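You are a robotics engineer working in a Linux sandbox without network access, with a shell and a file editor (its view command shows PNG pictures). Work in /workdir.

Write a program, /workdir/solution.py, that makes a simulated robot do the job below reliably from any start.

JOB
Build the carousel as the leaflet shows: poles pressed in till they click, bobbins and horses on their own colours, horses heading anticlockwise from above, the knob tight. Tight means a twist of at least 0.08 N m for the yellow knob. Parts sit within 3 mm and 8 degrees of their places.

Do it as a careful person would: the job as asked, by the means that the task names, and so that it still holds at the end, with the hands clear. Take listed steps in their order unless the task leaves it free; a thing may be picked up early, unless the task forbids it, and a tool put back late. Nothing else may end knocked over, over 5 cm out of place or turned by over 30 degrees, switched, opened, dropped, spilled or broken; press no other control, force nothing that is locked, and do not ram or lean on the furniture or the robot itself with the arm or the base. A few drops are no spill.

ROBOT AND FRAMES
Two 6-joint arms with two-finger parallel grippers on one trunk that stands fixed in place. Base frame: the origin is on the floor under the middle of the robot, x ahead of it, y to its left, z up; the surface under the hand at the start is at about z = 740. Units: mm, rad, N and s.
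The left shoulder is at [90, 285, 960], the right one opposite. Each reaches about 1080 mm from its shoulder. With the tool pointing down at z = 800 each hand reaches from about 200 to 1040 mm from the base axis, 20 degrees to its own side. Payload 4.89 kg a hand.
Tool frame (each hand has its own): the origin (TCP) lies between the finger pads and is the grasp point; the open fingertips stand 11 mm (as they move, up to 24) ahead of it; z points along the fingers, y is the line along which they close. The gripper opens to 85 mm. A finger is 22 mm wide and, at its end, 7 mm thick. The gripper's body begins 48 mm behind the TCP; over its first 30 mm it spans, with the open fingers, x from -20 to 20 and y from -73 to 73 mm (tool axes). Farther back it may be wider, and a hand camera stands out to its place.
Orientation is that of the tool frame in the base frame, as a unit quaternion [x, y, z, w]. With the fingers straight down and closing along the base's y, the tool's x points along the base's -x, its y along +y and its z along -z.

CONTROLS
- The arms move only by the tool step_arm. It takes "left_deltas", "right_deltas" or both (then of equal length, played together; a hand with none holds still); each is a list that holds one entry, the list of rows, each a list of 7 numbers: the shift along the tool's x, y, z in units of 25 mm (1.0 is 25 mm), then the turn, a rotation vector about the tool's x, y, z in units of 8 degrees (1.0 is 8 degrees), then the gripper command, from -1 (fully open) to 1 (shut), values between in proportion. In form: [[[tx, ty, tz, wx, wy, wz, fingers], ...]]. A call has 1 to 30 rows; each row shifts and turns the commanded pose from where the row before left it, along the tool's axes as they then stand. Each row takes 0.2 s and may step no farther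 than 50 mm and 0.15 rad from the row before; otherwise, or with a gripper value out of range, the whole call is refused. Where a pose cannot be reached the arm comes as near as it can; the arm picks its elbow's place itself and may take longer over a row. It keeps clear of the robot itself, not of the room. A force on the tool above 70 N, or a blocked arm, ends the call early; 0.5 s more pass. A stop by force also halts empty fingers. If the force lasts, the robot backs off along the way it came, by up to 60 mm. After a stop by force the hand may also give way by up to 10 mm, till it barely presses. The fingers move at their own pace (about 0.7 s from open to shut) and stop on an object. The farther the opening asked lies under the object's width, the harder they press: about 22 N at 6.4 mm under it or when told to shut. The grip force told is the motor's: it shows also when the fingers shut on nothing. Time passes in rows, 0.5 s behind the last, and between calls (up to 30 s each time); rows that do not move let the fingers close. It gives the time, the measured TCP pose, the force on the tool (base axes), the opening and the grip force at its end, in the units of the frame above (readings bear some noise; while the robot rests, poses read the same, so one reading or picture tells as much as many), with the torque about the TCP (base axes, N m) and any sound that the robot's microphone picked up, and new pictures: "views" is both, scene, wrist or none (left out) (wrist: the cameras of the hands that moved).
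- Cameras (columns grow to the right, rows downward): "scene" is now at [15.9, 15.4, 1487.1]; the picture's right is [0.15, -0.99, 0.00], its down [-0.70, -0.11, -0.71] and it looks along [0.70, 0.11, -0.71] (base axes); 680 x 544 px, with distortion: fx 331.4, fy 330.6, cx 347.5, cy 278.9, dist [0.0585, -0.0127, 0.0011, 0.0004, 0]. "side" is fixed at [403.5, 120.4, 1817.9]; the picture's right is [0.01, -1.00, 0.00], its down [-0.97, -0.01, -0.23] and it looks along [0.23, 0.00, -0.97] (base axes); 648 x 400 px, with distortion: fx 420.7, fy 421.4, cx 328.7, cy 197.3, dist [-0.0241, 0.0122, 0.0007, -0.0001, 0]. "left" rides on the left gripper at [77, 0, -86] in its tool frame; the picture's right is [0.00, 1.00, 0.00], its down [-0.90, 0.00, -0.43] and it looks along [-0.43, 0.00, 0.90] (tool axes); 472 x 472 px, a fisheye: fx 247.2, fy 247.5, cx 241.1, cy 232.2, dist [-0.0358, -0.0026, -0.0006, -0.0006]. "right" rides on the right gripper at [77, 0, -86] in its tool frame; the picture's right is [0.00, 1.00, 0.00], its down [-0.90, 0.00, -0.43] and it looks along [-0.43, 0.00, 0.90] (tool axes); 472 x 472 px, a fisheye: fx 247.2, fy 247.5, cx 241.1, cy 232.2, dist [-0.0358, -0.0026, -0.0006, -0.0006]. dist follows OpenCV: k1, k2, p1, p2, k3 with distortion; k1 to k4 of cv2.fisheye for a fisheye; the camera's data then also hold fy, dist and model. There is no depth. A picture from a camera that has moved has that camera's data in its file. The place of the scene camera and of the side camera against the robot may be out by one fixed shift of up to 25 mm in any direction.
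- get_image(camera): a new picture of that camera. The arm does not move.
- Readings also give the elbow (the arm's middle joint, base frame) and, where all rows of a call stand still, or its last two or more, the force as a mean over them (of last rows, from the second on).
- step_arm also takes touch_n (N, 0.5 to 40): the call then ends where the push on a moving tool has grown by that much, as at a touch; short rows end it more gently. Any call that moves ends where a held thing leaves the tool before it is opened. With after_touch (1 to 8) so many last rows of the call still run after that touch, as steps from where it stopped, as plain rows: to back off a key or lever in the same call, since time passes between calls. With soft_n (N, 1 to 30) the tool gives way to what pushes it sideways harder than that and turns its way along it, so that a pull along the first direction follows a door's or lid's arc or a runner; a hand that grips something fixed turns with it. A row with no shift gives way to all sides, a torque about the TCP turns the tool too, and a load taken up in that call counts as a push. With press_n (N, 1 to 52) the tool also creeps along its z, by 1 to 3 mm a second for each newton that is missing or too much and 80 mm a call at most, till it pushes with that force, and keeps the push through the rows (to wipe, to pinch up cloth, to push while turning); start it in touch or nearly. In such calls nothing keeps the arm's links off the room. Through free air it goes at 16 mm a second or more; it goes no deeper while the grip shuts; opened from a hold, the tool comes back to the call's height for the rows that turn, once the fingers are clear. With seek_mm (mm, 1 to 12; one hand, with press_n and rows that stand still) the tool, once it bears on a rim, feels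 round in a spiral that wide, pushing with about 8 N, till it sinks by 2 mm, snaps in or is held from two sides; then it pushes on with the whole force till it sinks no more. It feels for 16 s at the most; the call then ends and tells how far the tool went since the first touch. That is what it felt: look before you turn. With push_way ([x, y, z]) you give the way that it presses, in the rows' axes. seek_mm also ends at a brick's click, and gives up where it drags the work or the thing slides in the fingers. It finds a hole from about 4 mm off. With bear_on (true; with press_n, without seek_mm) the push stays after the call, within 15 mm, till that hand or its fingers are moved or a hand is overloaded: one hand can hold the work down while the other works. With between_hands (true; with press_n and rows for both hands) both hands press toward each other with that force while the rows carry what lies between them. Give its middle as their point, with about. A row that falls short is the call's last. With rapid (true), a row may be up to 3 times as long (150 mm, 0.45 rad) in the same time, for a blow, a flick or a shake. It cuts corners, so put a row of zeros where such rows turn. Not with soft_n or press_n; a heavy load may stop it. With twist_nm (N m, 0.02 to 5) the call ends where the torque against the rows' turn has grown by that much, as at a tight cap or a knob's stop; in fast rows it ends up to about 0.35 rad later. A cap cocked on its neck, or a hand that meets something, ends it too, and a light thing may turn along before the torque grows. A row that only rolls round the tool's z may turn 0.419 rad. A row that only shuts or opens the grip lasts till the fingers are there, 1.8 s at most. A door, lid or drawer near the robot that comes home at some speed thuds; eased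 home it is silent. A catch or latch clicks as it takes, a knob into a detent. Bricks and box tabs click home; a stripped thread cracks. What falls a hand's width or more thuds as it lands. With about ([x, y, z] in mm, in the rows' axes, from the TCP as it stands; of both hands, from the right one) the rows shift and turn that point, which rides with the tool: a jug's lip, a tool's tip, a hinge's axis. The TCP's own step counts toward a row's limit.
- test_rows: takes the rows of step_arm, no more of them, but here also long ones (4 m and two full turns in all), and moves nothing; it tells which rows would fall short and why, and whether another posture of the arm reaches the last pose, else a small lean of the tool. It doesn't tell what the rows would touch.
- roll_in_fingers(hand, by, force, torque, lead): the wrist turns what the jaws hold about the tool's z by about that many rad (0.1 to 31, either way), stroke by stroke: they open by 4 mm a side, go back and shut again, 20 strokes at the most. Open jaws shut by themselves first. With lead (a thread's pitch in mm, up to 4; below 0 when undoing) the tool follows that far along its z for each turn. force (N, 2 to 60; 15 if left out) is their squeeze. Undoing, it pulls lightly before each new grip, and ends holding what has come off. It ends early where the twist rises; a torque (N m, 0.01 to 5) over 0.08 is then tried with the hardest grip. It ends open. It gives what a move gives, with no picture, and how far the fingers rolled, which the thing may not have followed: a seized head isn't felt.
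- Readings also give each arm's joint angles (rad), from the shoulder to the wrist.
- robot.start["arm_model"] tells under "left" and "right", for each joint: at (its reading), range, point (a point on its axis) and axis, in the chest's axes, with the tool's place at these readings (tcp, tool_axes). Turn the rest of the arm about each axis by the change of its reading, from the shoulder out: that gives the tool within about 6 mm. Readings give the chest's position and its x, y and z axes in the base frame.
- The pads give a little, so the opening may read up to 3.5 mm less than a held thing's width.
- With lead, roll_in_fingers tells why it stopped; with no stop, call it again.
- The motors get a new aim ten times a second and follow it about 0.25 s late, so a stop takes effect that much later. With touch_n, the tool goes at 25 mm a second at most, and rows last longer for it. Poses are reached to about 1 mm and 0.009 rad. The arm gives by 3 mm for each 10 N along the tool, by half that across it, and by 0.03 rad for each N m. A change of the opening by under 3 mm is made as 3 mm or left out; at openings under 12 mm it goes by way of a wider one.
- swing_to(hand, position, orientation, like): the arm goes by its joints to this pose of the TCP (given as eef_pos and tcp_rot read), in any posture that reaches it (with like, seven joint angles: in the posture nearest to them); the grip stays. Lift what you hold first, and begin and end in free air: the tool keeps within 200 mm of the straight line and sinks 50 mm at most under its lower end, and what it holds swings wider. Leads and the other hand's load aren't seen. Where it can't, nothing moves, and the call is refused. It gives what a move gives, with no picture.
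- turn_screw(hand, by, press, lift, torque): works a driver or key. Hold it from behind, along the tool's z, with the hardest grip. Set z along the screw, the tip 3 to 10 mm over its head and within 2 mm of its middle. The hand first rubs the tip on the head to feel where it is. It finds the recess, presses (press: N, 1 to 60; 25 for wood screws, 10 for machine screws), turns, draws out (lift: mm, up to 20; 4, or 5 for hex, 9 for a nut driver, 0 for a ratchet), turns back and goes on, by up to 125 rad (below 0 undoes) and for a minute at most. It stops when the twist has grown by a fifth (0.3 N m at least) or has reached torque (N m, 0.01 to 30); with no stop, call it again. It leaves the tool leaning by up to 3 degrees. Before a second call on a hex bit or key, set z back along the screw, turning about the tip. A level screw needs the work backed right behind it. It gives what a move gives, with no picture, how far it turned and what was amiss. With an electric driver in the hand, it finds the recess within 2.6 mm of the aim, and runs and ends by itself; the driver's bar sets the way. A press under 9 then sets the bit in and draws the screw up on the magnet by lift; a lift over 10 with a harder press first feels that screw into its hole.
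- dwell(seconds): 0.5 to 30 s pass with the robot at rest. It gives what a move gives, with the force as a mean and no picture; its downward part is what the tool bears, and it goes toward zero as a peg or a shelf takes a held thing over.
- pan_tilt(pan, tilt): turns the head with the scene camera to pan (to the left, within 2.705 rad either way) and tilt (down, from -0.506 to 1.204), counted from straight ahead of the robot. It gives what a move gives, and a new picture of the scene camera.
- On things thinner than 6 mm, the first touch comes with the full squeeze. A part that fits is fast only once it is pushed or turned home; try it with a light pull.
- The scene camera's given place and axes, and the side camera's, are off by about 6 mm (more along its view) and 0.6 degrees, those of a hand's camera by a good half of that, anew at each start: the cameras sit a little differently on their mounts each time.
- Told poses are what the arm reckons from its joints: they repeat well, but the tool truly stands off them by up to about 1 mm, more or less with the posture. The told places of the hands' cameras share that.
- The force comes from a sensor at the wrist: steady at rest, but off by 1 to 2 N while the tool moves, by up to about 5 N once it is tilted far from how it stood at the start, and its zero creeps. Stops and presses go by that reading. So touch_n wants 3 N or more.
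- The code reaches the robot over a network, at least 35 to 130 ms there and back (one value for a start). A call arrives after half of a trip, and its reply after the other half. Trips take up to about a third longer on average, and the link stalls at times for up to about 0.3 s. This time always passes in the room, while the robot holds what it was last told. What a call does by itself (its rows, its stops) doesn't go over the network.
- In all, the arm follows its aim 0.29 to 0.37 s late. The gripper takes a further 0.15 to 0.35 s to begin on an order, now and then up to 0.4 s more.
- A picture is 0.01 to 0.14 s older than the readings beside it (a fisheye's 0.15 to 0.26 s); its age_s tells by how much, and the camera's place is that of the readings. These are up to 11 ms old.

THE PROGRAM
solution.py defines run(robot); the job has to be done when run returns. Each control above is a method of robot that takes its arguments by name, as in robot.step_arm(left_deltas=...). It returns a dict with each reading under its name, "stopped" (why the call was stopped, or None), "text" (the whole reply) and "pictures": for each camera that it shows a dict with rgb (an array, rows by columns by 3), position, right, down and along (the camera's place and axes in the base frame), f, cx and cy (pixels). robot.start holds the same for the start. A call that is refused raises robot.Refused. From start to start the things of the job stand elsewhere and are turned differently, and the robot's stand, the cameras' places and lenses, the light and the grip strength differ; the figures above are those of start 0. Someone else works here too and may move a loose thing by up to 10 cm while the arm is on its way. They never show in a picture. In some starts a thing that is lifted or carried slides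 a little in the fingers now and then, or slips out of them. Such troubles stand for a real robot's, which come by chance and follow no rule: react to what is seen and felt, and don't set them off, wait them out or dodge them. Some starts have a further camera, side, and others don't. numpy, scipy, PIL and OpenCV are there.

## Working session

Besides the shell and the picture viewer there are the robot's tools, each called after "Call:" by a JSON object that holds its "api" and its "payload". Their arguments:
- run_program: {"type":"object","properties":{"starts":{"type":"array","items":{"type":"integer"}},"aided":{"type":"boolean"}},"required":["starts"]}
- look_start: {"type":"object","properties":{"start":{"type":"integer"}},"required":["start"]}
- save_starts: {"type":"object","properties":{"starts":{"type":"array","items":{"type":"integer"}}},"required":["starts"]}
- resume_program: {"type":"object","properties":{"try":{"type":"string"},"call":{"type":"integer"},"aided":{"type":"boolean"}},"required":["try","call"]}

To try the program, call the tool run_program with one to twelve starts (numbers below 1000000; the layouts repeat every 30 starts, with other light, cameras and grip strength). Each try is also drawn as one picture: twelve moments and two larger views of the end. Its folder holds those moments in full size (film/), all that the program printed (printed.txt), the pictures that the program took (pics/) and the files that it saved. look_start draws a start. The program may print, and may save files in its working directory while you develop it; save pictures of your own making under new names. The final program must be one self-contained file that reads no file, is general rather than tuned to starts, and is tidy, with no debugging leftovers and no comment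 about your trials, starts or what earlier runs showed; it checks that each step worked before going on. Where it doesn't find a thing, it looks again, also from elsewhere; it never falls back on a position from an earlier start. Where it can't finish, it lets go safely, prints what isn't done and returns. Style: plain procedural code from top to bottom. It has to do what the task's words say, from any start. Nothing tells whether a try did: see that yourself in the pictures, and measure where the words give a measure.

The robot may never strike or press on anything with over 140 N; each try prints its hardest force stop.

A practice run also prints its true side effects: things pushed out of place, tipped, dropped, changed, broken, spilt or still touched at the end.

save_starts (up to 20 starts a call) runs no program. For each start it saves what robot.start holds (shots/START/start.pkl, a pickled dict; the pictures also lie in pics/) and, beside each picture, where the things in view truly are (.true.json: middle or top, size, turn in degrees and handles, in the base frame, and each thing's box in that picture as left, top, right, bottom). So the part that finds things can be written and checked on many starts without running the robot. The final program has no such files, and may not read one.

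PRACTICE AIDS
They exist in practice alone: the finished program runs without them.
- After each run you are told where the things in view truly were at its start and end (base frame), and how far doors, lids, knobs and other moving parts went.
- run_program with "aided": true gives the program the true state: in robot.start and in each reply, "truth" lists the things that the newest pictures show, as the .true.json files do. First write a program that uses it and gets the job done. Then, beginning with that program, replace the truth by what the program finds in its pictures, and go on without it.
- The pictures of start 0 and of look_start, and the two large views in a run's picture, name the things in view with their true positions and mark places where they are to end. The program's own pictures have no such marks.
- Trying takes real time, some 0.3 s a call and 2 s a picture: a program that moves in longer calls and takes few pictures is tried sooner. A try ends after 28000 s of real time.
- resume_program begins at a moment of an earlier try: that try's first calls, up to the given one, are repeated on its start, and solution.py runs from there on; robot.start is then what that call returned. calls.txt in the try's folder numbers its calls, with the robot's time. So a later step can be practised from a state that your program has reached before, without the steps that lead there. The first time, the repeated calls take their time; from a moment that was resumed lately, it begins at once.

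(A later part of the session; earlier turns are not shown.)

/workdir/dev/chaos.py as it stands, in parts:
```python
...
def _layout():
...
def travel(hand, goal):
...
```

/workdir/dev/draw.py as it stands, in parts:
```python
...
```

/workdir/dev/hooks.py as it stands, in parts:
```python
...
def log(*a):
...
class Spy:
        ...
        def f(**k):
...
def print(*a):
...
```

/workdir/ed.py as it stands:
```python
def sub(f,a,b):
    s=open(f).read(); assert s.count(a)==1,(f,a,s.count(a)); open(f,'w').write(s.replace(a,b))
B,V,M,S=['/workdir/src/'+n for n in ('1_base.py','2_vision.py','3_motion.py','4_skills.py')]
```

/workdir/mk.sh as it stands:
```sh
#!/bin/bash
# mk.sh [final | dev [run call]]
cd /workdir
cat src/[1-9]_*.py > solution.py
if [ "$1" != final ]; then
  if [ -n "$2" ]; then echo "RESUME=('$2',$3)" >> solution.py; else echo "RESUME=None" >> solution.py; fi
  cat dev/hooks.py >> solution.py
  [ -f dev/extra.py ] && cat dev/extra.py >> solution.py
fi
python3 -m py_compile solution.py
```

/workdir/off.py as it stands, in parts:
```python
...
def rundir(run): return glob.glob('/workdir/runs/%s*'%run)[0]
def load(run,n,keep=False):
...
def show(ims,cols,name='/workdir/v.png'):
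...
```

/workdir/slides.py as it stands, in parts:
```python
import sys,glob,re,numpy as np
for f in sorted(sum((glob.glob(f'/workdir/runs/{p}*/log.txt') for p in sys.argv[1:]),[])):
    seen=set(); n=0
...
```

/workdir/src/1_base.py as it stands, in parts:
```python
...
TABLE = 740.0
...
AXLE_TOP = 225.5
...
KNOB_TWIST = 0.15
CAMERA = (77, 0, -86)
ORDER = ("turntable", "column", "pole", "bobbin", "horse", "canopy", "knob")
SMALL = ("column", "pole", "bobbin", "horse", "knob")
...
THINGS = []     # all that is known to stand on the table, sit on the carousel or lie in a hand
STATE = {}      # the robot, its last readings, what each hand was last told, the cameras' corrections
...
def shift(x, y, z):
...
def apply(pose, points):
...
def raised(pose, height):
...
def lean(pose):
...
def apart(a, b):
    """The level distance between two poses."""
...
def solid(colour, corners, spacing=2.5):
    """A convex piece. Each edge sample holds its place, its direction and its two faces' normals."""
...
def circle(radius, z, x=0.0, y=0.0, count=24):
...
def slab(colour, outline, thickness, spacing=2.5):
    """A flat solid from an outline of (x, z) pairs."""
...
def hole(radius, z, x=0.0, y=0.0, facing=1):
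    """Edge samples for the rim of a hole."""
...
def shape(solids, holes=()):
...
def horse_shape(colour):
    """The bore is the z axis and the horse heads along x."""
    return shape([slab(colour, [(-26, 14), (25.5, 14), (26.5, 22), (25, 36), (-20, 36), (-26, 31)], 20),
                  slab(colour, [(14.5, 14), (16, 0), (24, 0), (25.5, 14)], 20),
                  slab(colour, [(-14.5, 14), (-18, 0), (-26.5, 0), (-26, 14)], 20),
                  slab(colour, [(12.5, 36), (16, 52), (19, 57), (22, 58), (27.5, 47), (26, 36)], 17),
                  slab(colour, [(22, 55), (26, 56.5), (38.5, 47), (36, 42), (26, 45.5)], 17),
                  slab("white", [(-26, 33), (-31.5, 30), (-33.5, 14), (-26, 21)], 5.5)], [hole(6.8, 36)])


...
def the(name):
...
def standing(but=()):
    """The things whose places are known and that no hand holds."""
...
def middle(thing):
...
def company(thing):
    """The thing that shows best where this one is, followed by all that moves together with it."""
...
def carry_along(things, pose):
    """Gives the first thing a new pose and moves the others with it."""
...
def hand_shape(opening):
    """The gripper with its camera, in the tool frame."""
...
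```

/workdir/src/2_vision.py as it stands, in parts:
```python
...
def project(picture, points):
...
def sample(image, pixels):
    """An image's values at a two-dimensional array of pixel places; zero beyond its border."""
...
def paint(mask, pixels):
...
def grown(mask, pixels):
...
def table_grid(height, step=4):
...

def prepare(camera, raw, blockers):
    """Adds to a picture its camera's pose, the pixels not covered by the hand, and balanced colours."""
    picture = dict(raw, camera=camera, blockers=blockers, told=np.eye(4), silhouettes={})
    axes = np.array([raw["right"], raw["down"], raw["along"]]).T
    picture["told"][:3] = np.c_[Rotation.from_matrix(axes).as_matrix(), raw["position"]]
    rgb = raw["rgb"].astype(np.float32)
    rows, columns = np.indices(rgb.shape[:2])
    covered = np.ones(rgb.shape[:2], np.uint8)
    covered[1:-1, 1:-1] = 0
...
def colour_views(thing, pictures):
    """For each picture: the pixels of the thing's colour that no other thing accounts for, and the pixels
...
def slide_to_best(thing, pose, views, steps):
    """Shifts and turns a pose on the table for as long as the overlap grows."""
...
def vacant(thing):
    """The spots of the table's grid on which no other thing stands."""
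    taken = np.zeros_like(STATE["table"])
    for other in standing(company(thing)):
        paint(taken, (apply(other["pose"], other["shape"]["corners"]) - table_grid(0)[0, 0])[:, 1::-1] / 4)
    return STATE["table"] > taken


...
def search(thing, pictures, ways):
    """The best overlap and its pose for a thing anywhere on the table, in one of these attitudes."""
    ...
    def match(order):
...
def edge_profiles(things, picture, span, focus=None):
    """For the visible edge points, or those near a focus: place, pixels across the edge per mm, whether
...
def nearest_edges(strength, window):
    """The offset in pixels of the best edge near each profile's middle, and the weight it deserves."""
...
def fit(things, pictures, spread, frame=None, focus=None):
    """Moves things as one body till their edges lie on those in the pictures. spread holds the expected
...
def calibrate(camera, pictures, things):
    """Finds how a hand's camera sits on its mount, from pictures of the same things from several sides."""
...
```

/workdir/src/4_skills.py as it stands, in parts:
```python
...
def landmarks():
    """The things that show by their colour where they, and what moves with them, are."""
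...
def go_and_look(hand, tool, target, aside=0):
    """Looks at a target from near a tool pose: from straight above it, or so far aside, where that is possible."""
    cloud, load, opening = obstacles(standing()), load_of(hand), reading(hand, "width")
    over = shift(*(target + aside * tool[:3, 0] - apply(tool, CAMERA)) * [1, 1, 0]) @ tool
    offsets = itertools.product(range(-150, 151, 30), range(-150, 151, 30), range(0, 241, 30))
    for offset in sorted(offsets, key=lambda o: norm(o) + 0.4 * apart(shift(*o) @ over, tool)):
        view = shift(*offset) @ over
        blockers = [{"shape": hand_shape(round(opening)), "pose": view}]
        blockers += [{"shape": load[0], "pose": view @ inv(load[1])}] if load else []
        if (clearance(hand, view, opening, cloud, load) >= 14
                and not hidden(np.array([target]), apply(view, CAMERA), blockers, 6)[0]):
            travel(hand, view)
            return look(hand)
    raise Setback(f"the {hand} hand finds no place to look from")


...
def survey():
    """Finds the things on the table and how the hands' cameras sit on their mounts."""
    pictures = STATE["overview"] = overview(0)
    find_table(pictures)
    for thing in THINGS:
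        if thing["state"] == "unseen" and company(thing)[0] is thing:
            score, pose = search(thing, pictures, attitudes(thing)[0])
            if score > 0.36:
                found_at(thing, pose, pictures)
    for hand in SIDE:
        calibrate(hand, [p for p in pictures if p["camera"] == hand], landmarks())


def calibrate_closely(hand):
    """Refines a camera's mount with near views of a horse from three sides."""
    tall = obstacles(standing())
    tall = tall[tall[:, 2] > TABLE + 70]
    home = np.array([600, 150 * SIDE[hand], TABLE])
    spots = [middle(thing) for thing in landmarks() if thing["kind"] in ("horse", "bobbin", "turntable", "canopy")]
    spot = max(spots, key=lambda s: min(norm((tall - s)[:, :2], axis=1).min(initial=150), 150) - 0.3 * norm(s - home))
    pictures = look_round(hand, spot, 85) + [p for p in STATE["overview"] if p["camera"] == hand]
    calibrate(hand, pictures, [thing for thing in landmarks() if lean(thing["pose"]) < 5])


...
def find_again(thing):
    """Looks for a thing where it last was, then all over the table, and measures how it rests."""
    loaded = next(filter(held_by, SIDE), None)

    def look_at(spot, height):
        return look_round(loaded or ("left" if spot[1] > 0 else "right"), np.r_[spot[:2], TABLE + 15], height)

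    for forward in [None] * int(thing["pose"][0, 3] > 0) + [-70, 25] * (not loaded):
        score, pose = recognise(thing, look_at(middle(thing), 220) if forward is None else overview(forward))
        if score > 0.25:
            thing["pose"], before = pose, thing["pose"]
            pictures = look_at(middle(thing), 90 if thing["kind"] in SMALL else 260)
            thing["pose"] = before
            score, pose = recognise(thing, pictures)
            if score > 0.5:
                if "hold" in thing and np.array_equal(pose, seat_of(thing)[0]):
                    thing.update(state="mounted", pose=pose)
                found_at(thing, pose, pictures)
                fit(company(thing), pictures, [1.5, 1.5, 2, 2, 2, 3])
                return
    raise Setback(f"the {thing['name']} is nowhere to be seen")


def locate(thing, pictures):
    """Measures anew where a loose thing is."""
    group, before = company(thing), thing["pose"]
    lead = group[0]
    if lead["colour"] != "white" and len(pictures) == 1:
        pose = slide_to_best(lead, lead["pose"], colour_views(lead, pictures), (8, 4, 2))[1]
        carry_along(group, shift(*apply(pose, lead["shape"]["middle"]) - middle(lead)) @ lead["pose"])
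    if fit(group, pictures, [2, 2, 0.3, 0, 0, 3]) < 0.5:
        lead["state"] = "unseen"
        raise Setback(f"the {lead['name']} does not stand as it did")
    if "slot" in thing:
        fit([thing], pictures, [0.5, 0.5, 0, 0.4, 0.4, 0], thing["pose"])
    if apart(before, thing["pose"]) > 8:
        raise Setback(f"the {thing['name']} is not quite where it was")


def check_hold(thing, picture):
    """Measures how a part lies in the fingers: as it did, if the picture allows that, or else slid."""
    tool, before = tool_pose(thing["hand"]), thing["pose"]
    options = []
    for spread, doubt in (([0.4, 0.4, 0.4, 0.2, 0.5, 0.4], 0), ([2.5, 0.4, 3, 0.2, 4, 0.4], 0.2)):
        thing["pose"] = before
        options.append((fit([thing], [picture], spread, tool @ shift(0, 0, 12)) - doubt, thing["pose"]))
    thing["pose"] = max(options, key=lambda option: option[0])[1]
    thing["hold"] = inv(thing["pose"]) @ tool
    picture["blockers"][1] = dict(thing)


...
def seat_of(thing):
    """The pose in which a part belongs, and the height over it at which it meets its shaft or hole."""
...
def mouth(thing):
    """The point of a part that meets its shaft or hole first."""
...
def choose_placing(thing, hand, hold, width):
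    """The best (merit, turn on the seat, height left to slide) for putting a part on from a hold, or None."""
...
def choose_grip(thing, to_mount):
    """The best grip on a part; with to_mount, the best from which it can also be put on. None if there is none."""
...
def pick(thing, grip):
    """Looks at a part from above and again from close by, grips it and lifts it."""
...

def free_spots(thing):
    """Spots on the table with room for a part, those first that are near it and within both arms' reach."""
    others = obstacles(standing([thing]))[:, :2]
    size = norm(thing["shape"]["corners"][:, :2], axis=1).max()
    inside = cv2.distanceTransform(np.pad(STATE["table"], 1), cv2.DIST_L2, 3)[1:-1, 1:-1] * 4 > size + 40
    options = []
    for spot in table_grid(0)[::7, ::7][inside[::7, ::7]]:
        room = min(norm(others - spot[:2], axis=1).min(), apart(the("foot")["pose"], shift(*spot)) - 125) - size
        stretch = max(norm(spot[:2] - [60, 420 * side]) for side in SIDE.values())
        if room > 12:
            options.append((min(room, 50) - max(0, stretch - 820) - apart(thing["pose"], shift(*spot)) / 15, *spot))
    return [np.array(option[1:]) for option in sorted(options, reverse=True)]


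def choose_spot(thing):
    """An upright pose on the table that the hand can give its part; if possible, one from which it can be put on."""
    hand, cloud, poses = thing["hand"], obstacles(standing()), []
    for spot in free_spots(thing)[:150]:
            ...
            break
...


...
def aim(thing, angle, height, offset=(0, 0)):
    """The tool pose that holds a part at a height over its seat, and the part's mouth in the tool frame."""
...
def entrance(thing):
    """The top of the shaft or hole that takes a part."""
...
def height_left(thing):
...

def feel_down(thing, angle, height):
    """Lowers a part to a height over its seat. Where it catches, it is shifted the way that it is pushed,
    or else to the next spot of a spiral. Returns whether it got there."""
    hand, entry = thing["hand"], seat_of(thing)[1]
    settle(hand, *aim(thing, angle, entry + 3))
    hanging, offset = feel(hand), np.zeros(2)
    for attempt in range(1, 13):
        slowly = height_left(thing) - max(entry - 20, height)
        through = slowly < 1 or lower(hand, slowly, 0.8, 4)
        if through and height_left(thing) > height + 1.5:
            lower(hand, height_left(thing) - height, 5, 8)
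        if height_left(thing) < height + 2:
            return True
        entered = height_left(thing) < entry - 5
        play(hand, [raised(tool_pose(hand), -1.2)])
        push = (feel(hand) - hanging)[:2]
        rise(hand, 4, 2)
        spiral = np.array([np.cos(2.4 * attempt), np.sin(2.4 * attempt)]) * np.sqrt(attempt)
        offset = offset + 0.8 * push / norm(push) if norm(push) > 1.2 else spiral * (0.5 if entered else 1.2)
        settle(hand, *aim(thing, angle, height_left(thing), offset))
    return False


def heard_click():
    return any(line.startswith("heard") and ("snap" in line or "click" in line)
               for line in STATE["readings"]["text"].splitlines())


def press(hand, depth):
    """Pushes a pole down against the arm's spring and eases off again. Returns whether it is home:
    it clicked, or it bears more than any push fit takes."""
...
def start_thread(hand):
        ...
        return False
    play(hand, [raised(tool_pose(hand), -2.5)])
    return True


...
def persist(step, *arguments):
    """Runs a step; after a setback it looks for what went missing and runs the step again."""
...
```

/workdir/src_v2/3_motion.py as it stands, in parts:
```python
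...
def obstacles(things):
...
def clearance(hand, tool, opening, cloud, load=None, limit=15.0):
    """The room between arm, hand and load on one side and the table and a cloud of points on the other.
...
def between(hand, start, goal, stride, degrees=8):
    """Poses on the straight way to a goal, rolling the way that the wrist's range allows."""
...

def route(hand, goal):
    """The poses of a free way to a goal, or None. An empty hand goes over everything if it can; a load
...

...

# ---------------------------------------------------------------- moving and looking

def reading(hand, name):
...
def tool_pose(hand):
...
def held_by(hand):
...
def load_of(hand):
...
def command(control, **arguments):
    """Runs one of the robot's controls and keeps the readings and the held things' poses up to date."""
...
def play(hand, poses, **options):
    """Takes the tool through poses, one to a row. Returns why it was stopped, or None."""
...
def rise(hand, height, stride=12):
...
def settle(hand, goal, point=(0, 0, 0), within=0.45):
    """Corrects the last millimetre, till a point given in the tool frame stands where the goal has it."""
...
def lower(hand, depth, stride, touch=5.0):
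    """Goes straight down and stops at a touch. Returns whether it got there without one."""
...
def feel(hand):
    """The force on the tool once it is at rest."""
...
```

```bash
cd /workdir && cat > dims5.py <<'E'
from off import *
import off,re
from scipy.optimize import minimize
def hs(p):
    th,ch,hth,hr,top,xr,xf,hx,hz=p
    def sl(c,o,t):
        o=np.array(o,float); m=o.mean(0); 
        inner=m+(o-m)*(1-2*ch/np.ptp(o,axis=0))
        return solid(c,[(x,s*(t/2-ch),z) for x,z in o for s in(-1,1)]+[(x,s*t/2,z) for x,z in inner for s in(-1,1)]) if ch>0.05 else slab(c,o,t)
    c='red'
    return shape([sl(c,[(xr,14),(xf,14),(xf+1,22),(xf-.5,top),(-20,top),(xr,31)],th),
      slab(c,[(14.5,14),(16,0),(24,0),(25.5,14)],th),slab(c,[(-14.5,14),(-18,0),(-26.5,0),(-26,14)],th),
      sl(c,[(12.5,top),(16,52+hz),(19,57+hz),(22,58+hz),(27.5,47+hz),(26,top)],hth),
      sl(c,[(22,55+hz),(26,56.5+hz),(38.5+hx,47+hz),(36+hx,42+hz),(26,45.5+hz)],hth),
      slab("white",[(-26,33),(-31.5,30),(-33.5,14),(-26,21)],5.5)],[hole(hr,top)])
data=[]
for d in sorted(glob.glob('runs/01[56]*')):
    ids=sorted(set(re.findall(r'fit (\w+ horse) held 1 pics \[(\d+)\]',open(d+'/log.txt').read())),key=lambda x:int(x[1]))
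    last=None
    for name,n in ids:
        if name==last or (d.endswith('015_start9') and 'yellow' in name): continue
        last=name
        p=load(d[5:],int(n)); t=the(name); data.append((p,t['pose'].copy(),tool_pose(t['hand']),dict(STATE['mount'])))
print(len(data))
for t in THINGS: t['state']='unseen'
def ev(p,spread=[0.6,0.6,0.4,0.2,0.4,0.4]):
    s=hs(p); r=[]
    for pic,pose,tool,m in data:
        STATE['mount']=m; t=dict(shape=s,pose=pose.copy()); pic['blockers']=pic['blockers'][:1]
        sh=fit([t],[pic],spread,tool@shift(0,0,12))
        e=edge_profiles([t],pic,5); o,w=nearest_edges(e[3],1.2)
        r.append((sh,w.mean(),t['pose'][2,3]-pose[2,3],np.median(o[e[2]])))
    return np.array(r)
p0=np.array([20,0,17,6.8,36,-26,25.5,0,0.]); best=ev(p0); print(best.mean(0))
b=best[:,1].mean()
for it in range(2):
  for i,st in enumerate([.6,.6,.6,.3,.7,.7,.7,.8,.8]):
    for sg in (-1,1):
        while True:
            p=p0.copy(); p[i]+=sg*st/(1+it)
            if p[1]<0: break
            r=ev(p)
            if r[:,1].mean()>b+1e-3: b,p0,best=r[:,1].mean(),p,r
            else: break
  print(p0,best.mean(0),best.min(0),flush=True)
r=ev(p0,[2.5,0.6,3,0.2,4,0.4]); print(r.mean(0),r.std(0)); print((r[:,0]-best[:,0]).round(2))
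E
time python3 dims5.py
```

```text
24
[ 0.69  0.44 -0.21 -0.14]
[ 19.4   0.   16.4   6.8  36.  -26.   25.5   0.   -1.6] [0.77 0.52 0.05 0.13] [ 0.67  0.41 -0.48 -0.07]
[ 19.7    0.3   16.4    6.65  35.65 -26.    25.5    0.    -2.  ] [0.79 0.54 0.25 0.05] [ 0.69  0.45 -0.36 -0.08]
[ 0.77  0.51  0.86 -0.02] [0.06 0.09 0.9  0.22]
[ 0.01  0.02  0.01 -0.   -0.09  0.02  0.07 -0.04  0.07 -0.02  0.02 -0.07  0.07 -0.04 -0.04  0.02 -0.02 -0.01 -0.04 -0.17  0.   -0.05 -0.   -0.03]
real	0m28.434s
user	0m54.398s
sys	0m0.213s
```

```bash
cd /workdir && python3 - <<'E'
from ed import *
sub(B,'''(25, 36), (-20, 36), (-26, 31)], 20),
                  slab(colour, [(14.5, 14), (16, 0), (24, 0), (25.5, 14)], 20),
                  slab(colour, [(-14.5, 14), (-18, 0), (-26.5, 0), (-26, 14)], 20),
                  slab(colour, [(12.5, 36), (16, 52), (19, 57), (22, 58), (27.5, 47), (26, 36)], 17),
                  slab(colour, [(22, 55), (26, 56.5), (38.5, 47), (36, 42), (26, 45.5)], 17),''','''(25, 36), (-20, 36), (-26, 31)], 19.5),
                  slab(colour, [(14.5, 14), (16, 0), (24, 0), (25.5, 14)], 19.5),
                  slab(colour, [(-14.5, 14), (-18, 0), (-26.5, 0), (-26, 14)], 19.5),
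                  slab(colour, [(12.5, 36), (16, 50.5), (19, 55.5), (22, 57), (27.5, 45.5), (26, 36)], 16.4),
                  slab(colour, [(22, 53.5), (26, 55), (38.5, 45.5), (36, 40.5), (26, 44)], 16.4),''')
s=open(M).read()
i=s.index('def route(hand, goal):'); j=s.index('# ---------------------------------------------------------------- moving and looking')
s=s[:i]+'''def tracks(hand, start, goal, stride):
    """Ways to a goal as seen from above, the best first: for an empty hand the shortest, for a loaded one
    those over bare table, where a fall does least harm."""
    straight = between(hand, start, goal, 5)
    stops = [start, straight[len(straight) // 3], straight[2 * len(straight) // 3], goal]
    offsets = np.zeros((500, 4, 2))
    offsets[:, 1:3] = np.random.default_rng(0).normal(size=(500, 2, 2)) * np.linspace(0, 180, 500)[:, None, None]
    corners = offsets + [stop[:2, 3] for stop in stops]
    legs, risk = np.diff(corners, axis=1), 0
    if held_by(hand):
        safety = np.clip(elbow_room(held_by(hand)) / 30, 0, 1)
        spots = corners[:, :3, None] + legs[:, :, None] * np.linspace(0, 1, 25)[:, None]
        risk = 1 - sample(safety, grid_cells(spots).reshape(-1, 25, 2)).mean(1).reshape(-1, 3)
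    order = (norm(legs, axis=2) * (1 + 5 * risk)).sum(1).argsort()
    for index in [*order[:2], 0, *order[10::25]]:
        poses = [shift(*offset, 0) @ stop for offset, stop in zip(offsets[index], stops)] if index else [start, goal]
        yield [start] + [pose for a, b in zip(poses, poses[1:]) for pose in between(hand, a, b, stride)]


def route(hand, goal):
    """The poses of a free way to a goal, or None. Going far, an empty hand passes over everything if it
    can, and a load is carried as low as the things on the way allow."""
    start, opening, load = tool_pose(hand), reading(hand, "width"), load_of(hand)
    cloud = obstacles(standing())
    ends = [(max(clearance(hand, end, opening, cloud, load), -20), end) for end in (start, goal)]
    if ends[1][0] < 0:
        return None

    def free(pose):
        wanted = min(13, *(room - 1.5 + 0.25 * apart(pose, end) for room, end in ends))
        return clearance(hand, pose, opening, cloud, load) > wanted

    def lowest(pose, height):
        while height < 1200 and not free(raised(pose, height - pose[2, 3])):
            height += 15
        return height

    level, far = min(start[2, 3], goal[2, 3]), apart(start, goal) > 150
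    stride, cruise = 18, level
    if far and load:
        cruise = min(level, start[2, 3] - obstacles([held_by(hand)])[:, 2].min() + TABLE + 14)
    elif far:
        stride, cruise = 30, max(level, TABLE + AXLE_TOP + 45)
    for track in tracks(hand, start, goal, stride):
        for floor in dict.fromkeys((cruise, level)):
            floors = [min(floor, *(end[2, 3] + 2 * apart(pose, end) for _, end in ends)) for pose in track[1:-1]]
            heights = np.array([start[2, 3], *map(lowest, track[1:-1], floors), goal[2, 3]])
            if floor >= level:
                heights = np.minimum(np.maximum.accumulate(heights), np.maximum.accumulate(heights[::-1])[::-1])
            steps_apart = np.maximum(abs(np.subtract.outer(range(len(track)), range(len(track)))) - 1, 0)
            way = [start]
            for pose, height in zip(track + [goal], np.r_[(heights - 32 * steps_apart).max(1), goal[2, 3]]):
                way += between(hand, way[-1], raised(pose, height - pose[2, 3]), stride + 15, 8.3)
            if all(map(free, way[2:])):
                return way[1:]
    return None


'''+s[j:]
open(M,'w').write(s)
sub(V,'''def prepare(camera''','''def grid_cells(points):
    """Where points lie in the table's grid, as pixel places."""
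    return (points[..., 1::-1] - [-780, 260]) / 4


def prepare(camera''')
sub(V,'''        paint(taken, (apply(other["pose"], other["shape"]["corners"]) - table_grid(0)[0, 0])[:, 1::-1] / 4)
    return STATE["table"] > taken
''','''        paint(taken, grid_cells(apply(other["pose"], other["shape"]["corners"])))
    return STATE["table"] > taken


def elbow_room(thing):
    """For each spot of the table's grid, the room round a thing that stands there."""
    spots = np.pad(vacant(thing) & ~grown(np.pad(STATE["table"][1:-1, 1:-1], 1) == 0, 7), 1).astype(np.uint8)
    size = norm(thing["shape"]["corners"][:, :2], axis=1).max()
    return cv2.distanceTransform(spots, cv2.DIST_L2, 5)[1:-1, 1:-1] * 4 - size
''')
sub(V,'''    spots = np.pad(vacant(thing) & ~grown(np.pad(STATE["table"][1:-1, 1:-1], 1) == 0, 7), 1).astype(np.uint8)
    size = norm(thing["shape"]["corners"][:, :2], axis=1).max()
    return cv2.distanceTransform(spots, cv2.DIST_L2, 5)[1:-1, 1:-1] * 4 - size
''','''    near_edge = grown(np.pad(STATE["table"][1:-1, 1:-1], 1) == 0, 7)
    size = norm(thing["shape"]["corners"][:, :2], axis=1).max()
    return 4 * cv2.distanceTransform(np.uint8(vacant(thing) & ~near_edge), cv2.DIST_L2, 5) - size
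''')
s=open(S).read()
i=s.index('def free_spots(thing):'); j=s.index('def choose_spot')
s=s[:i]+'''def free_spots(thing):
    """Spots on the table with room for a part, those first that are near it and within both arms' reach."""
    room = elbow_room(thing)[::7, ::7]
    spots = table_grid(0)[::7, ::7][room > 20]
    stretch = np.hypot(spots[:, 0] - 60, abs(spots[:, 1]) + 420)
    merit = np.minimum(room[room > 20], 60) - np.maximum(stretch - 820, 0) - norm(spots - middle(thing), axis=1) / 15
    return spots[np.argsort(-merit)]


'''+s[j:]
i=s.index('def feel_down'); j=s.index('def heard_click')
s=s[:i]+'''def feel_down(thing, angle, height):
    """Lowers a part to a height over its seat. Where it catches, it is shifted the way that it is pushed,
    or else to the next spot of a spiral. Returns whether it got there."""
    hand, entry = thing["hand"], seat_of(thing)[1]
    settle(hand, *aim(thing, angle, entry + 3))
    hanging, guesses = feel(hand), 0
    for _ in range(16):
        slowly = height_left(thing) - max(entry - 20, height)
        through = slowly < 1 or lower(hand, slowly, 0.8, 4)
        if through and height_left(thing) > height + 1.5:
            lower(hand, height_left(thing) - height, 5, 8)
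        if height_left(thing) < height + 2:
            return True
        play(hand, [raised(tool_pose(hand), -1.8)])
        force = feel(hand) - hanging
        if force[2] < 1.5:
            continue
        if norm(force[:2]) > max(0.8, 0.3 * force[2]):
            here = apply(thing["pose"], mouth(thing)) - entrance(thing)
            offset = here[:2] + force[:2] / norm(force[:2])
        else:
            guesses += 1
            pitch = 0.5 if height_left(thing) < entry - 6 else 1.2
            offset = pitch * np.sqrt(guesses) * np.array([np.cos(2.4 * guesses), np.sin(2.4 * guesses)])
        rise(hand, 4, 2)
        settle(hand, *aim(thing, angle, height_left(thing), offset))
    return False


'''+s[j:]
open(S,'w').write(s)
sub(S,'''    play(hand, [raised(tool_pose(hand), -2.5)])
''','''    play(hand, [raised(tool_pose(hand), -3.7)])
''')
sub(S,'''        blockers = [{"shape": hand_shape(round(opening)), "pose": view}]
        blockers += [{"shape": load[0], "pose": view @ inv(load[1])}] if load else []
        if (clearance(hand, view, opening, cloud, load) >= 14
''','''        sight = apply(inv(view), target) - CAMERA
        blockers = [{"shape": hand_shape(round(opening)), "pose": view}]
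        blockers += [{"shape": load[0], "pose": view @ inv(load[1])}] if load else []
        if (sight @ CAMERA_AXIS > 0.8 * norm(sight) and clearance(hand, view, opening, cloud, load) >= 14
''')
sub(B,'''CAMERA = (77, 0, -86)
''','''CAMERA, CAMERA_AXIS = (77, 0, -86), (-0.43, 0, 0.9)      # in the tool frame
''')
sub(S,'''        calibrate(hand, [p for p in pictures if p["camera"] == hand], landmarks())''','''        calibrate(hand, [p for p in pictures if p["camera"] == hand], [t for t in landmarks() if t["kind"] != "rack"])''')
sub(S,'''    calibrate(hand, pictures, [thing for thing in landmarks() if lean(thing["pose"]) < 5])''','''    calibrate(hand, pictures, [t for t in landmarks() if t["kind"] != "rack" and lean(t["pose"]) < 5])''')
sub(S,'''    lead = group[0]
    if lead["colour"] != "white" and len(pictures) == 1:
        pose = slide_to_best(lead, lead["pose"], colour_views(lead, pictures), (8, 4, 2))[1]
        carry_along(group, shift(*apply(pose, lead["shape"]["middle"]) - middle(lead)) @ lead["pose"])
    if fit(group, pictures, [2, 2, 0.3, 0, 0, 3]) < 0.5:
''','''    lead, guesses, options = group[0], [group[0]["pose"]], []
    if len(pictures) == 1:
        guesses.append(slide_to_best(lead, lead["pose"], colour_views(lead, pictures), (8, 4, 2))[1])
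    for guess in guesses:
        carry_along(group, guess)
        options.append((fit(group, pictures, [2, 2, 0, 0, 0, 3]), lead["pose"]))
    share, pose = max(options, key=lambda option: option[0])
    carry_along(group, pose if share > 0.45 else guesses[0])
    if share <= 0.45:
''')
sub(S,'''(([0.4, 0.4, 0.4, 0.2, 0.5, 0.4], 0), ([2.5, 0.4, 3, 0.2, 4, 0.4], 0.2))''','''(([0.7, 0.6, 0.5, 0.2, 0.5, 0.4], 0), ([2, 0.6, 3, 0.2, 3, 0.4], 0.25))''')
sub(S,'''                fit(company(thing), pictures, [1.5, 1.5, 2, 2, 2, 3])
''','''                fit(company(thing), pictures, [2, 2, 0, 0, 0, 4])
''')
E
cat dev/chaos.py > dev/extra.py; cat >> dev/extra.py <<'E'
CHAOS = {}
def build():
    plan = [(14, 18), (14, 9), (8, 6), (25, 18), (14, 12)]
    for t, (h, v) in zip([t for t in THINGS if t['kind'] == 'pole'], np.roll(plan, _layout(), 0)):
        def go():
            if t['state'] == 'loose': pick(t, choose_grip(t, False))
            room = elbow_room(t)[::3, ::3]; g = table_grid(0)[::3, ::3]
            m = np.minimum(room, 90) - norm(g - [600, -200, 740], axis=2) / 12
            spot = g[np.unravel_index(m.argmax(), m.shape)]; hand = t['hand']
            goal = shift(*spot + [0, -20, h] - t['pose'][:3, 3]) @ tool_pose(hand)
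            travel(hand, goal)
            d = goal[:3, :3].T @ [0, v, 0] / 25
            n = 6
            rows = [[*map(float, d), 0, 0, 0, float(1 - (1 if i < 1 else 30) / 42.5)] for i in range(n)]
            command('step_arm', **{hand + '_deltas': [rows]}); STATE['opening'][hand] = 30
            t['state'] = 'unseen'; t['pose'] = shift(*spot)
            log('PRINT DROP h', h, 'v', v * 5, 'at', spot)
            rise(hand, 60); command('dwell', seconds=5)
            try: find_again(t); log('PRINT FOUND', middle(t), lean(t['pose']))
            except Setback as e: log('PRINT', e); t['state'] = 'loose'
        persist(go)
E
./mk.sh dev; python3 - <<'E'
from off import *
import time
p=load('016_start19',130)
t=[t for t in THINGS if t['kind']=='pole'][0]
g=choose_grip(t,True); t.pop('slot'); tool=raised(t['pose']@g['hold'],38)
t.update(state='held',hand='right',hold=g['hold'],width=12,pose=raised(t['pose'],38))
STATE['readings']['right_eef_pos']=tool[:3,3]; STATE['readings']['right_width']=12;STATE['readings']['right_tcp_rot']=Rotation.from_matrix(tool[:3,:3]).as_quat()
pl=choose_placing(t,'right',g['hold'],12)
t0=time.time(); w=route('right',aim(t,pl[1],34)[0]); print(time.time()-t0,len(w)); print(np.array([(x@inv(g['hold']))[:3,3] for x in w]).round().astype(int).tolist())
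E
```

```text
0.07768630981445312 30
[[614, -420, 784], [600, -409, 784], [586, -399, 784], [572, -388, 784], [565, -383, 769], [558, -377, 754], [544, -367, 754], [530, -356, 754], [517, -345, 754], [503, -335, 754], [510, -319, 754], [518, -303, 754], [526, -288, 754], [534, -272, 754], [542, -256, 769], [549, -241, 769], [557, -225, 769], [565, -209, 769], [573, -194, 769], [580, -178, 769], [588, -162, 754], [596, -147, 754], [611, -141, 767], [619, -138, 783], [626, -135, 799], [641, -128, 799], [656, -122, 799], [672, -116, 806], [687, -110, 806], [687, -110, 806]]
```

Call:
{"api": "run_program", "payload": {"starts": [7,10,12,13], "aided": true}}

```text
start 7: the program ran to its end; ended at 629 s after 296 calls; force stops 0; side effects: none; picture: runs/017_start7/film.png
truly, at the start (base frame, mm): carousel foot middle [645.0, -87.0, 853.0], turned -89.0 degrees; carousel turntable middle [724.0, 149.0, 758.0], turned 86.0 degrees; centre column middle [578.0, 186.0, 792.0], turned 124.0 degrees; red bobbin middle [534.0, -301.0, 750.0], turned -141.0 degrees; red horse middle [525.0, 78.0, 769.0], turned -16.0 degrees; yellow bobbin middle [578.0, -504.0, 761.0], turned -135.0 degrees; yellow horse middle [867.0, -109.0, 769.0], turned 166.0 degrees; green bobbin middle [548.0, -418.0, 753.0], turned -89.0 degrees; green horse middle [592.0, 287.0, 769.0], turned 164.0 degrees; purple bobbin middle [549.0, -224.0, 758.0], turned 36.0 degrees; purple horse middle [496.0, 203.0, 769.0], turned -7.0 degrees; orange bobbin middle [546.0, -554.0, 755.0], turned 85.0 degrees; orange horse middle [511.0, -144.0, 769.0], turned 129.0 degrees; striped canopy middle [686.0, -312.0, 766.0], turned -176.0 degrees; white pole middle [637.0, -521.0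, 805.0], turned -81.0 degrees; white pole middle [675.0, -515.0, 805.0], turned -81.0 degrees
truly, at the end (base frame, mm): carousel foot middle [645.0, -87.0, 853.0], turned -89.0 degrees; carousel turntable middle [724.0, 149.0, 758.0], turned 86.0 degrees; centre column middle [578.0, 186.0, 792.0], turned 124.0 degrees; red bobbin middle [534.0, -301.0, 750.0], turned -141.0 degrees; red horse middle [525.0, 78.0, 769.0], turned -16.0 degrees; yellow bobbin middle [578.0, -504.0, 761.0], turned -135.0 degrees; yellow horse middle [867.0, -108.0, 769.0], turned 166.0 degrees; green bobbin middle [548.0, -418.0, 753.0], turned -89.0 degrees; green horse middle [592.0, 287.0, 769.0], turned 164.0 degrees; purple bobbin middle [549.0, -224.0, 758.0], turned 36.0 degrees; purple horse middle [496.0, 203.0, 769.0], turned -7.0 degrees; orange bobbin middle [546.0, -554.0, 755.0], turned 85.0 degrees; orange horse middle [511.0, -144.0, 769.0], turned 129.0 degrees; striped canopy middle [686.0, -312.0, 766.0], turned -176.0 degrees; white pole middle [1246.0, -248.0, 746.0], turned -15.0 degrees; white pole middle [1182.0, -231.0, 746.0], turned 167.0 degrees
The carousel is built.

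start 10: the program ran to its end; ended at 887 s after 427 calls; force stops 0; side effects: ca pole0 on the floor; picture: runs/017_start10/film.png
truly, at the start (base frame, mm): carousel foot middle [728.0, -140.0, 853.0], turned -91.0 degrees; carousel turntable middle [774.0, 114.0, 758.0], turned -71.0 degrees; centre column middle [764.0, 366.0, 792.0], turned 161.0 degrees; red bobbin middle [521.0, -94.0, 750.0], turned 115.0 degrees; red horse middle [556.0, 304.0, 769.0], turned -45.0 degrees; yellow bobbin middle [743.0, -626.0, 761.0], turned 99.0 degrees; yellow horse middle [547.0, 210.0, 769.0], turned 101.0 degrees; green bobbin middle [597.0, -192.0, 753.0], turned 145.0 degrees; green horse middle [641.0, 272.0, 769.0], turned -179.0 degrees; purple bobbin middle [575.0, -488.0, 758.0], turned -16.0 degrees; purple horse middle [533.0, 110.0, 769.0], turned -143.0 degrees; orange bobbin middle [642.0, -414.0, 755.0], turned 72.0 degrees; orange horse middle [798.0, 283.0, 769.0], turned 27.0 degrees; striped canopy middle [845.0, -353.0, 766.0], turned -8.0 degrees; white pole middle [664.0, -520.0, 805.0], turned -90.0 degrees; white pole middle [702.0, -520.0, 805.0], turned -90.0 degrees
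truly, at the end (base frame, mm): carousel foot middle [812.0, -161.0, 853.0], turned -89.0 degrees; carousel turntable middle [774.0, 114.0, 758.0], turned -71.0 degrees; centre column middle [764.0, 366.0, 792.0], turned 161.0 degrees; red bobbin middle [520.0, -94.0, 750.0], turned 114.0 degrees; red horse middle [556.0, 304.0, 769.0], turned -45.0 degrees; yellow bobbin middle [743.0, -626.0, 761.0], turned 99.0 degrees; yellow horse middle [547.0, 210.0, 769.0], turned 101.0 degrees; green bobbin middle [597.0, -191.0, 753.0], turned 145.0 degrees; green horse middle [641.0, 272.0, 769.0], turned -179.0 degrees; purple bobbin middle [575.0, -488.0, 758.0], turned -16.0 degrees; purple horse middle [533.0, 110.0, 769.0], turned -143.0 degrees; orange bobbin middle [642.0, -414.0, 755.0], turned 72.0 degrees; orange horse middle [798.0, 283.0, 769.0], turned 27.0 degrees; striped canopy middle [845.0, -353.0, 766.0], turned -8.0 degrees; white pole middle [350.0, -258.0, 6.0], turned 103.0 degrees; white pole middle [523.0, -53.0, 746.0], turned 19.0 degrees
The carousel is built.

start 12: the program ran to its end; ended at 1366 s after 727 calls; force stops 0; side effects: none; picture: runs/017_start12/film.png
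truly, at the start (base frame, mm): carousel foot middle [709.0, 10.0, 853.0], turned 91.0 degrees; carousel turntable middle [727.0, 213.0, 758.0], turned 1.0 degrees; centre column middle [837.0, 366.0, 792.0], turned 16.0 degrees; red bobbin middle [580.0, -84.0, 750.0], turned 11.0 degrees; red horse middle [510.0, 92.0, 769.0], turned 9.0 degrees; yellow bobbin middle [567.0, -458.0, 761.0], turned 132.0 degrees; yellow horse middle [562.0, -7.0, 769.0], turned -79.0 degrees; green bobbin middle [492.0, 154.0, 753.0], turned 167.0 degrees; green horse middle [702.0, 385.0, 769.0], turned -82.0 degrees; purple bobbin middle [539.0, -334.0, 758.0], turned 146.0 degrees; purple horse middle [522.0, -100.0, 769.0], turned 118.0 degrees; orange bobbin middle [600.0, -148.0, 755.0], turned -29.0 degrees; orange horse middle [588.0, 412.0, 769.0], turned -117.0 degrees; striped canopy middle [851.0, -206.0, 766.0], turned 98.0 degrees; white pole middle [662.0, -408.0, 805.0], turned -79.0 degrees; white pole middle [699.0, -400.0, 805.0], turned -79.0 degrees
truly, at the end (base frame, mm): carousel foot middle [709.0, 10.0, 853.0], turned 91.0 degrees; carousel turntable middle [727.0, 213.0, 758.0], turned 1.0 degrees; centre column middle [837.0, 366.0, 792.0], turned 16.0 degrees; red bobbin middle [580.0, -84.0, 750.0], turned 11.0 degrees; red horse middle [510.0, 92.0, 769.0], turned 9.0 degrees; yellow bobbin middle [567.0, -458.0, 761.0], turned 132.0 degrees; yellow horse middle [562.0, -7.0, 769.0], turned -79.0 degrees; green bobbin middle [492.0, 154.0, 753.0], turned 167.0 degrees; green horse middle [702.0, 385.0, 769.0], turned -82.0 degrees; purple bobbin middle [539.0, -334.0, 758.0], turned 146.0 degrees; purple horse middle [522.0, -100.0, 769.0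], turned 118.0 degrees; orange bobbin middle [600.0, -147.0, 755.0], turned -29.0 degrees; orange horse middle [588.0, 412.0, 769.0], turned -117.0 degrees; striped canopy middle [851.0, -206.0, 766.0], turned 98.0 degrees; white pole middle [604.0, -179.0, 768.0], turned -109.0 degrees; white pole middle [699.0, -400.0, 805.0], turned -79.0 degrees
Giving up: the orange bobbin is nowhere to be seen. Not done: turntable, column, pole, pole, pole, pole, pole, red bobbin, green bobbin, orange bobbin, purple bobbin, yellow bobbin, red horse, green horse, orange horse, purple horse, yellow horse, canopy, knob.

start 13: the program ran to its end; ended at 574 s after 258 calls; force stops 0; side effects: none; picture: runs/017_start13/film.png
truly, at the start (base frame, mm): carousel foot middle [698.0, 15.0, 853.0], turned 3.0 degrees; carousel turntable middle [771.0, 280.0, 758.0], turned 173.0 degrees; centre column middle [833.0, 434.0, 792.0], turned -132.0 degrees; red bobbin middle [658.0, -135.0, 750.0], turned -64.0 degrees; red horse middle [620.0, 256.0, 769.0], turned 100.0 degrees; yellow bobbin middle [893.0, -320.0, 761.0], turned 167.0 degrees; yellow horse middle [681.0, 473.0, 769.0], turned 69.0 degrees; green bobbin middle [808.0, -221.0, 753.0], turned -154.0 degrees; green horse middle [569.0, 349.0, 769.0], turned 141.0 degrees; purple bobbin middle [677.0, -179.0, 758.0], turned 149.0 degrees; purple horse middle [553.0, 198.0, 769.0], turned -89.0 degrees; orange bobbin middle [548.0, 52.0, 755.0], turned -124.0 degrees; orange horse middle [549.0, 475.0, 769.0], turned -74.0 degrees; striped canopy middle [982.0, -85.0, 766.0], turned -123.0 degrees; white pole middle [665.0, -350.0, 805.0], turned -96.0 degrees; white pole middle [702.0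, -354.0, 805.0], turned -96.0 degrees
truly, at the end (base frame, mm): carousel foot middle [698.0, 15.0, 853.0], turned 3.0 degrees; carousel turntable middle [771.0, 280.0, 758.0], turned 173.0 degrees; centre column middle [833.0, 434.0, 792.0], turned -132.0 degrees; red bobbin middle [658.0, -135.0, 750.0], turned -64.0 degrees; red horse middle [620.0, 256.0, 769.0], turned 100.0 degrees; yellow bobbin middle [893.0, -320.0, 761.0], turned 167.0 degrees; yellow horse middle [681.0, 473.0, 769.0], turned 69.0 degrees; green bobbin middle [808.0, -221.0, 753.0], turned -154.0 degrees; green horse middle [569.0, 349.0, 769.0], turned 141.0 degrees; purple bobbin middle [677.0, -179.0, 758.0], turned 149.0 degrees; purple horse middle [553.0, 198.0, 769.0], turned -89.0 degrees; orange bobbin middle [548.0, 52.0, 755.0], turned -124.0 degrees; orange horse middle [549.0, 475.0, 769.0], turned -74.0 degrees; striped canopy middle [982.0, -85.0, 766.0], turned -123.0 degrees; white pole middle [608.0, -197.0, 746.0], turned -160.0 degrees; white pole middle [595.0, -397.0, 746.0], turned -174.0 degrees
Giving up: the right arm has no free way. Not done: turntable, column, pole, pole, pole, pole, pole, red bobbin, green bobbin, orange bobbin, purple bobbin, yellow bobbin, red horse, green horse, orange horse, purple horse, yellow horse, canopy, knob.
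```

```bash
cd /workdir && for s in 7 10 12 13; do echo "== $s"; grep "PRINT\|END\|CRASH\|search pole" runs/017_start$s/log.txt | cut -c1-130; done
```

```text
== 7
PRINT Trying again: not where it was: orange horse.
PRINT DROP h 25 v 90 at [ 860. -216.  740.]
   search pole 0.11 [1025.9  -59.9  740. ] lean 0  dt 0.1
   search pole 0.39 [1005.   -17.9  745.9] lean 90  dt 0.4
PRINT the right hand finds no place to look from
PRINT DROP h 14 v 60 at [ 860. -216.  740.]
   search pole 0.20 [795.9 200.1 752. ] lean 0  dt 0.2
   search pole 0.33 [740.8 240.7 745.9] lean 90  dt 0.4
   search pole 0.25 [795.9 472.1 740. ] lean 0  dt 0.2
   search pole 0.50 [604.1  42.1 745.9] lean 90  dt 0.8
PRINT FOUND [611.5 102.7 745.8] 89.99999999340515
PRINT DROP h 14 v 90 at [ 860. -216.  740.]
   search pole 0.16 [ 777.9 -223.9  740. ] lean 0  dt 0.2
   search pole 0.57 [ 755.7 -233.5  745.9] lean 90  dt 0.5
   search pole 0.26 [ 749.9 -222.9  740. ] lean 0  dt 0.2
   search pole 0.77 [ 768.1 -250.8  745.9] lean 90  dt 0.6
PRINT FOUND [ 736.7 -198.5  745.8] 89.9999999627075
PRINT DROP h 14 v 45 at [ 872. -228.  740.]
   search pole 0.38 [ 877.9 -147.9  740. ] lean 0  dt 0.2
   search pole 0.66 [ 871.9 -234.9  745.9] lean 90  dt 0.7
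   search pole 0.24 [ 631.9 -183.9  740. ] lean 0  dt 0.2
   search pole 0.46 [ 533.1 -200.7  745.9] lean 90  dt 0.6
   search pole 0.21 [627.9 520.1 740. ] lean 0  dt 0.6
   search pole 0.38 [ 871.3 -235.8  745.9] lean 90  dt 1.6
   search pole 0.34 [791.9 -71.9 740. ] lean 0  dt 0.1
   search pole 0.42 [ 785.2 -219.5  745.9] lean 90  dt 0.6
   search pole 0.21 [715.9 524.1 740. ] lean 0  dt 0.6
   search pole 0.42 [ 873.7 -235.9  745.9] lean 90  dt 2.1
   search pole 0.24 [ 615.9 -183.9  740. ] lean 0  dt 0.1
   search pole 0.41 [820.6  49.5 745.9] lean 90  dt 0.5
PRINT the pole is nowhere to be seen
PRINT DROP h 8 v 30 at [ 884. -336.  740.]
   search pole 0.44 [ 877.9 -158.9  740. ] lean 0  dt 0.1
   search pole 0.71 [ 879.7 -344.4  745.9] lean 90  dt 0.4
   search pole 0.43 [ 802.9 -263.9  740. ] lean 0  dt 0.2
   search pole 0.54 [831.3 -55.6 745.9] lean 90  dt 0.6
PRINT FOUND [878.1 -15.6 745.8] 89.99999999367147
PRINT The carousel is built.
END real 436 cpu 59
== 10
PRINT Trying again: not where it was: foot.
PRINT DROP h 14 v 90 at [ 608. -300.  740.]
   search pole 0.19 [ 859.9 -731.9  740. ] lean 0  dt 0.3
   search pole 0.32 [ 534.1 -788.2  745.9] lean 90  dt 0.6
   search pole 0.29 [ 523.9 -683.9  740. ] lean 0  dt 0.1
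   search pole 0.36 [ 821.8 -678.7  745.9] lean 90  dt 0.6
   search pole 0.22 [645.9 476.1 740. ] lean 0  dt 0.6
   search pole 0.32 [667.2 474.9 745.9] lean 90  dt 1.9
   search pole 0.22 [711.9 256.1 740. ] lean 0  dt 0.2
   search pole 0.41 [615.  245.1 745.9] lean 90  dt 0.7
   search pole 0.24 [ 847.9 -730.9  740. ] lean 0  dt 0.6
   search pole 0.28 [641.1 472.7 745.9] lean 90  dt 2.0
   search pole 0.20 [695.9 332.1 740. ] lean 0  dt 0.1
   search pole 0.31 [719.3 197.4 745.9] lean 90  dt 0.6
PRINT the pole is nowhere to be seen
PRINT DROP h 14 v 45 at [608. -84. 740.]
   search pole 0.17 [687.9 460.1 740. ] lean 0  dt 0.1
   search pole 0.34 [ 710.9 -122.2  745.9] lean 90  dt 0.4
   search pole 0.28 [657.9 114.1 740. ] lean 0  dt 0.2
   search pole 0.51 [660.8 186.1 745.9] lean 90  dt 0.5
PRINT FOUND [697.8 233.2 745.8] 89.99999999803433
PRINT DROP h 8 v 30 at [608. -84. 740.]
   search pole 0.17 [691.9 460.1 740. ] lean 0  dt 0.1
   search pole 0.71 [605.8 -87.9 745.9] lean 90  dt 0.6
   search pole 0.25 [675.9   2.1 740. ] lean 0  dt 0.1
   search pole 0.53 [730.8 489.3 745.9] lean 90  dt 0.4
PRINT FOUND [669.9 484.2 745.8] 89.99999998366023
PRINT DROP h 25 v 90 at [608. -84. 740.]
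   search pole 0.16 [687.9 452.1 740. ] lean 0  dt 0.1
   search pole 0.64 [558.2  35.1 745.9] lean 90  dt 0.6
   search pole 0.23 [ 515.9 -179.9  740. ] lean 0  dt 0.2
   search pole 0.58 [677.7   8.7 745.9] lean 90  dt 0.8
PRINT FOUND [617.4  14.5 745.8] 90.00000000824669
PRINT DROP h 14 v 60 at [644. -96. 740.]
   search pole 0.26 [739.9 448.1 740. ] lean 0  dt 0.1
   search pole 0.40 [ 641.8 -547.6  745.9] lean 90  dt 0.5
   search pole 0.16 [ 627.9 -679.9  740. ] lean 0  dt 0.1
   search pole 0.35 [ 661.4 -772.8  745.9] lean 90  dt 0.6
   search pole 0.22 [791.9 476.1 740. ] lean 0  dt 0.5
   search pole 0.55 [627.8 -80.4 745.9] lean 90  dt 1.7
   search pole 0.31 [666.9  10.1 740. ] lean 0  dt 0.2
   search pole 0.40 [512.5 147.9 745.9] lean 90  dt 0.6
   search pole 0.23 [ 847.9 -731.9  740. ] lean 0  dt 0.5
   search pole 0.56 [628.  -82.1 745.9] lean 90  dt 1.6
   search pole 0.32 [666.9   9.1 740. ] lean 0  dt 0.2
   search pole 0.59 [ 635.6 -106.7  745.9] lean 90  dt 0.6
PRINT FOUND [619.  -45.9 745.8] 89.99999996137242
PRINT The carousel is built.
END real 581 cpu 75
== 12
PRINT DROP h 25 v 90 at [ 620. -252.  740.]
PRINT not where it was: orange bobbin
PRINT Trying again: the orange bobbin is nowhere to be seen.
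PRINT Trying again: the orange bobbin is nowhere to be seen.
PRINT Trying again: the orange bobbin is nowhere to be seen.
PRINT Trying again: the orange bobbin is nowhere to be seen.
PRINT Trying again: the orange bobbin is nowhere to be seen.
PRINT Trying again: the orange bobbin is nowhere to be seen.
PRINT Trying again: the orange bobbin is nowhere to be seen.
PRINT Giving up: the orange bobbin is nowhere to be seen. Not done: turntable, column, pole, pole, pole, pole, pole, red bobbin, g
END real 865 cpu 77
== 13
PRINT Trying again: not where it was: purple horse.
PRINT DROP h 8 v 30 at [ 632. -252.  740.]
   search pole 0.26 [ 575.9 -539.9  740. ] lean 0  dt 0.2
   search pole 0.72 [ 626.2 -247.6  745.9] lean 90 TRUE-err [-2.   7.  -0.2] tilt 90 dt 0.5
   search pole 0.21 [ 628.9 -395.9  740. ] lean 0  dt 0.2
   search pole 0.74 [ 628.1 -251.2  745.9] lean 90 TRUE-err [-1.   3.  -0.2] tilt 90 dt 0.7
PRINT FOUND [ 608.7 -196.6  745.8] 89.99999997351081
PRINT DROP h 25 v 90 at [ 644. -468.  740.]
   search pole 0.33 [ 884.9 -588.9  740. ] lean 0  dt 0.3
   search pole 0.76 [ 602.5 -457.7  745.9] lean 90 TRUE-err [ 1.   0.  -0.2] tilt 90 dt 0.3
   search pole 0.17 [ 663.9 -543.9  740. ] lean 0  dt 0.2
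   search pole 0.70 [ 601.9 -456.6  745.9] lean 90 TRUE-err [-0.   1.  -0.2] tilt 90 dt 0.8
PRINT FOUND [ 595.7 -397.1  745.8] 90.00000000144566
PRINT DROP h 14 v 60 at [ 800. -120.  740.]
   search pole 0.27 [ 683.9 -395.9  740. ] lean 0  dt 0.2
   search pole 0.39 [931.7 619.  745.9] lean 90  dt 0.4
   search pole 0.26 [877.9 618.1 740. ] lean 0  dt 0.2
   search pole 0.32 [1105.   632.1  745.9] lean 90  dt 0.8
   search pole 0.19 [585.9 612.1 740. ] lean 0  dt 0.5
   search pole 0.31 [646.6 623.2 745.9] lean 90  dt 1.4
   search pole 0.31 [711.9 632.1 740. ] lean 0  dt 0.2
   search pole 0.43 [902.1 629.1 745.9] lean 90  dt 0.7
   search pole 0.19 [687.9 616.1 740. ] lean 0  dt 0.4
   search pole 0.34 [643.4 624.9 745.9] lean 90  dt 1.3
   search pole 0.33 [804.9 666.1 740. ] lean 0  dt 0.2
   search pole 0.38 [869.1 629.1 745.9] lean 90  dt 0.8
PRINT the pole is nowhere to be seen
PRINT Trying again: the right arm has no free way.
PRINT Trying again: the right arm has no free way.
PRINT Trying again: the right arm has no free way.
PRINT Trying again: the right arm has no free way.
PRINT Trying again: the right arm has no free way.
PRINT Trying again: the right arm has no free way.
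PRINT Trying again: the right arm has no free way.
PRINT Giving up: the right arm has no free way. Not done: turntable, column, pole, pole, pole, pole, pole, red bobbin, green bobbi
END real 399 cpu 58
```

```bash
cd /workdir && cat > t1.py <<'E'
from off import *
import os,re
# top-down rectified views after each drop
rows=[]
for run in ('017_start7','017_start10','017_start13'):
    L=open(rundir(run)+'/log.txt').read().split('\n')
    ns=sorted(int(f[:-4]) for f in os.listdir(rundir(run)+'/snap') if f[0].isdigit())
    for i,l in enumerate(L):
        if 'DROP' in l:
            n0=int(re.match(r'#(\d+)',L[i-1])[1]); t0=int(re.search(r't(\d+)',L[i-1])[1]); spot=np.array(re.search(r'\[(.*)\]',l)[1].split(),float)
            for n in [k for k in ns if k>n0][:4][::1]:
                if len(rows)%3==1 and n==[k for k in ns if k>n0][1]: continue
                p=load(run,n)
                x,y=np.mgrid[250:-250:-2,250:-250:-2]
                im=sample(p['rgb'],project(p,spot+np.stack([x,y,x*0+6],-1))).astype(np.uint8).copy()
                cv2.putText(im,'%s %s +%ds'%(run[9:],l[11:21],STATE['readings']['time_s']-t0),(2,14),0,.45,(0,255,255),1)
                cv2.circle(im,(125,125),2,(255,0,0),-1)
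                rows.append(im)
show(rows[:36],6)
E
python3 t1.py
```

```text
(no output)
```

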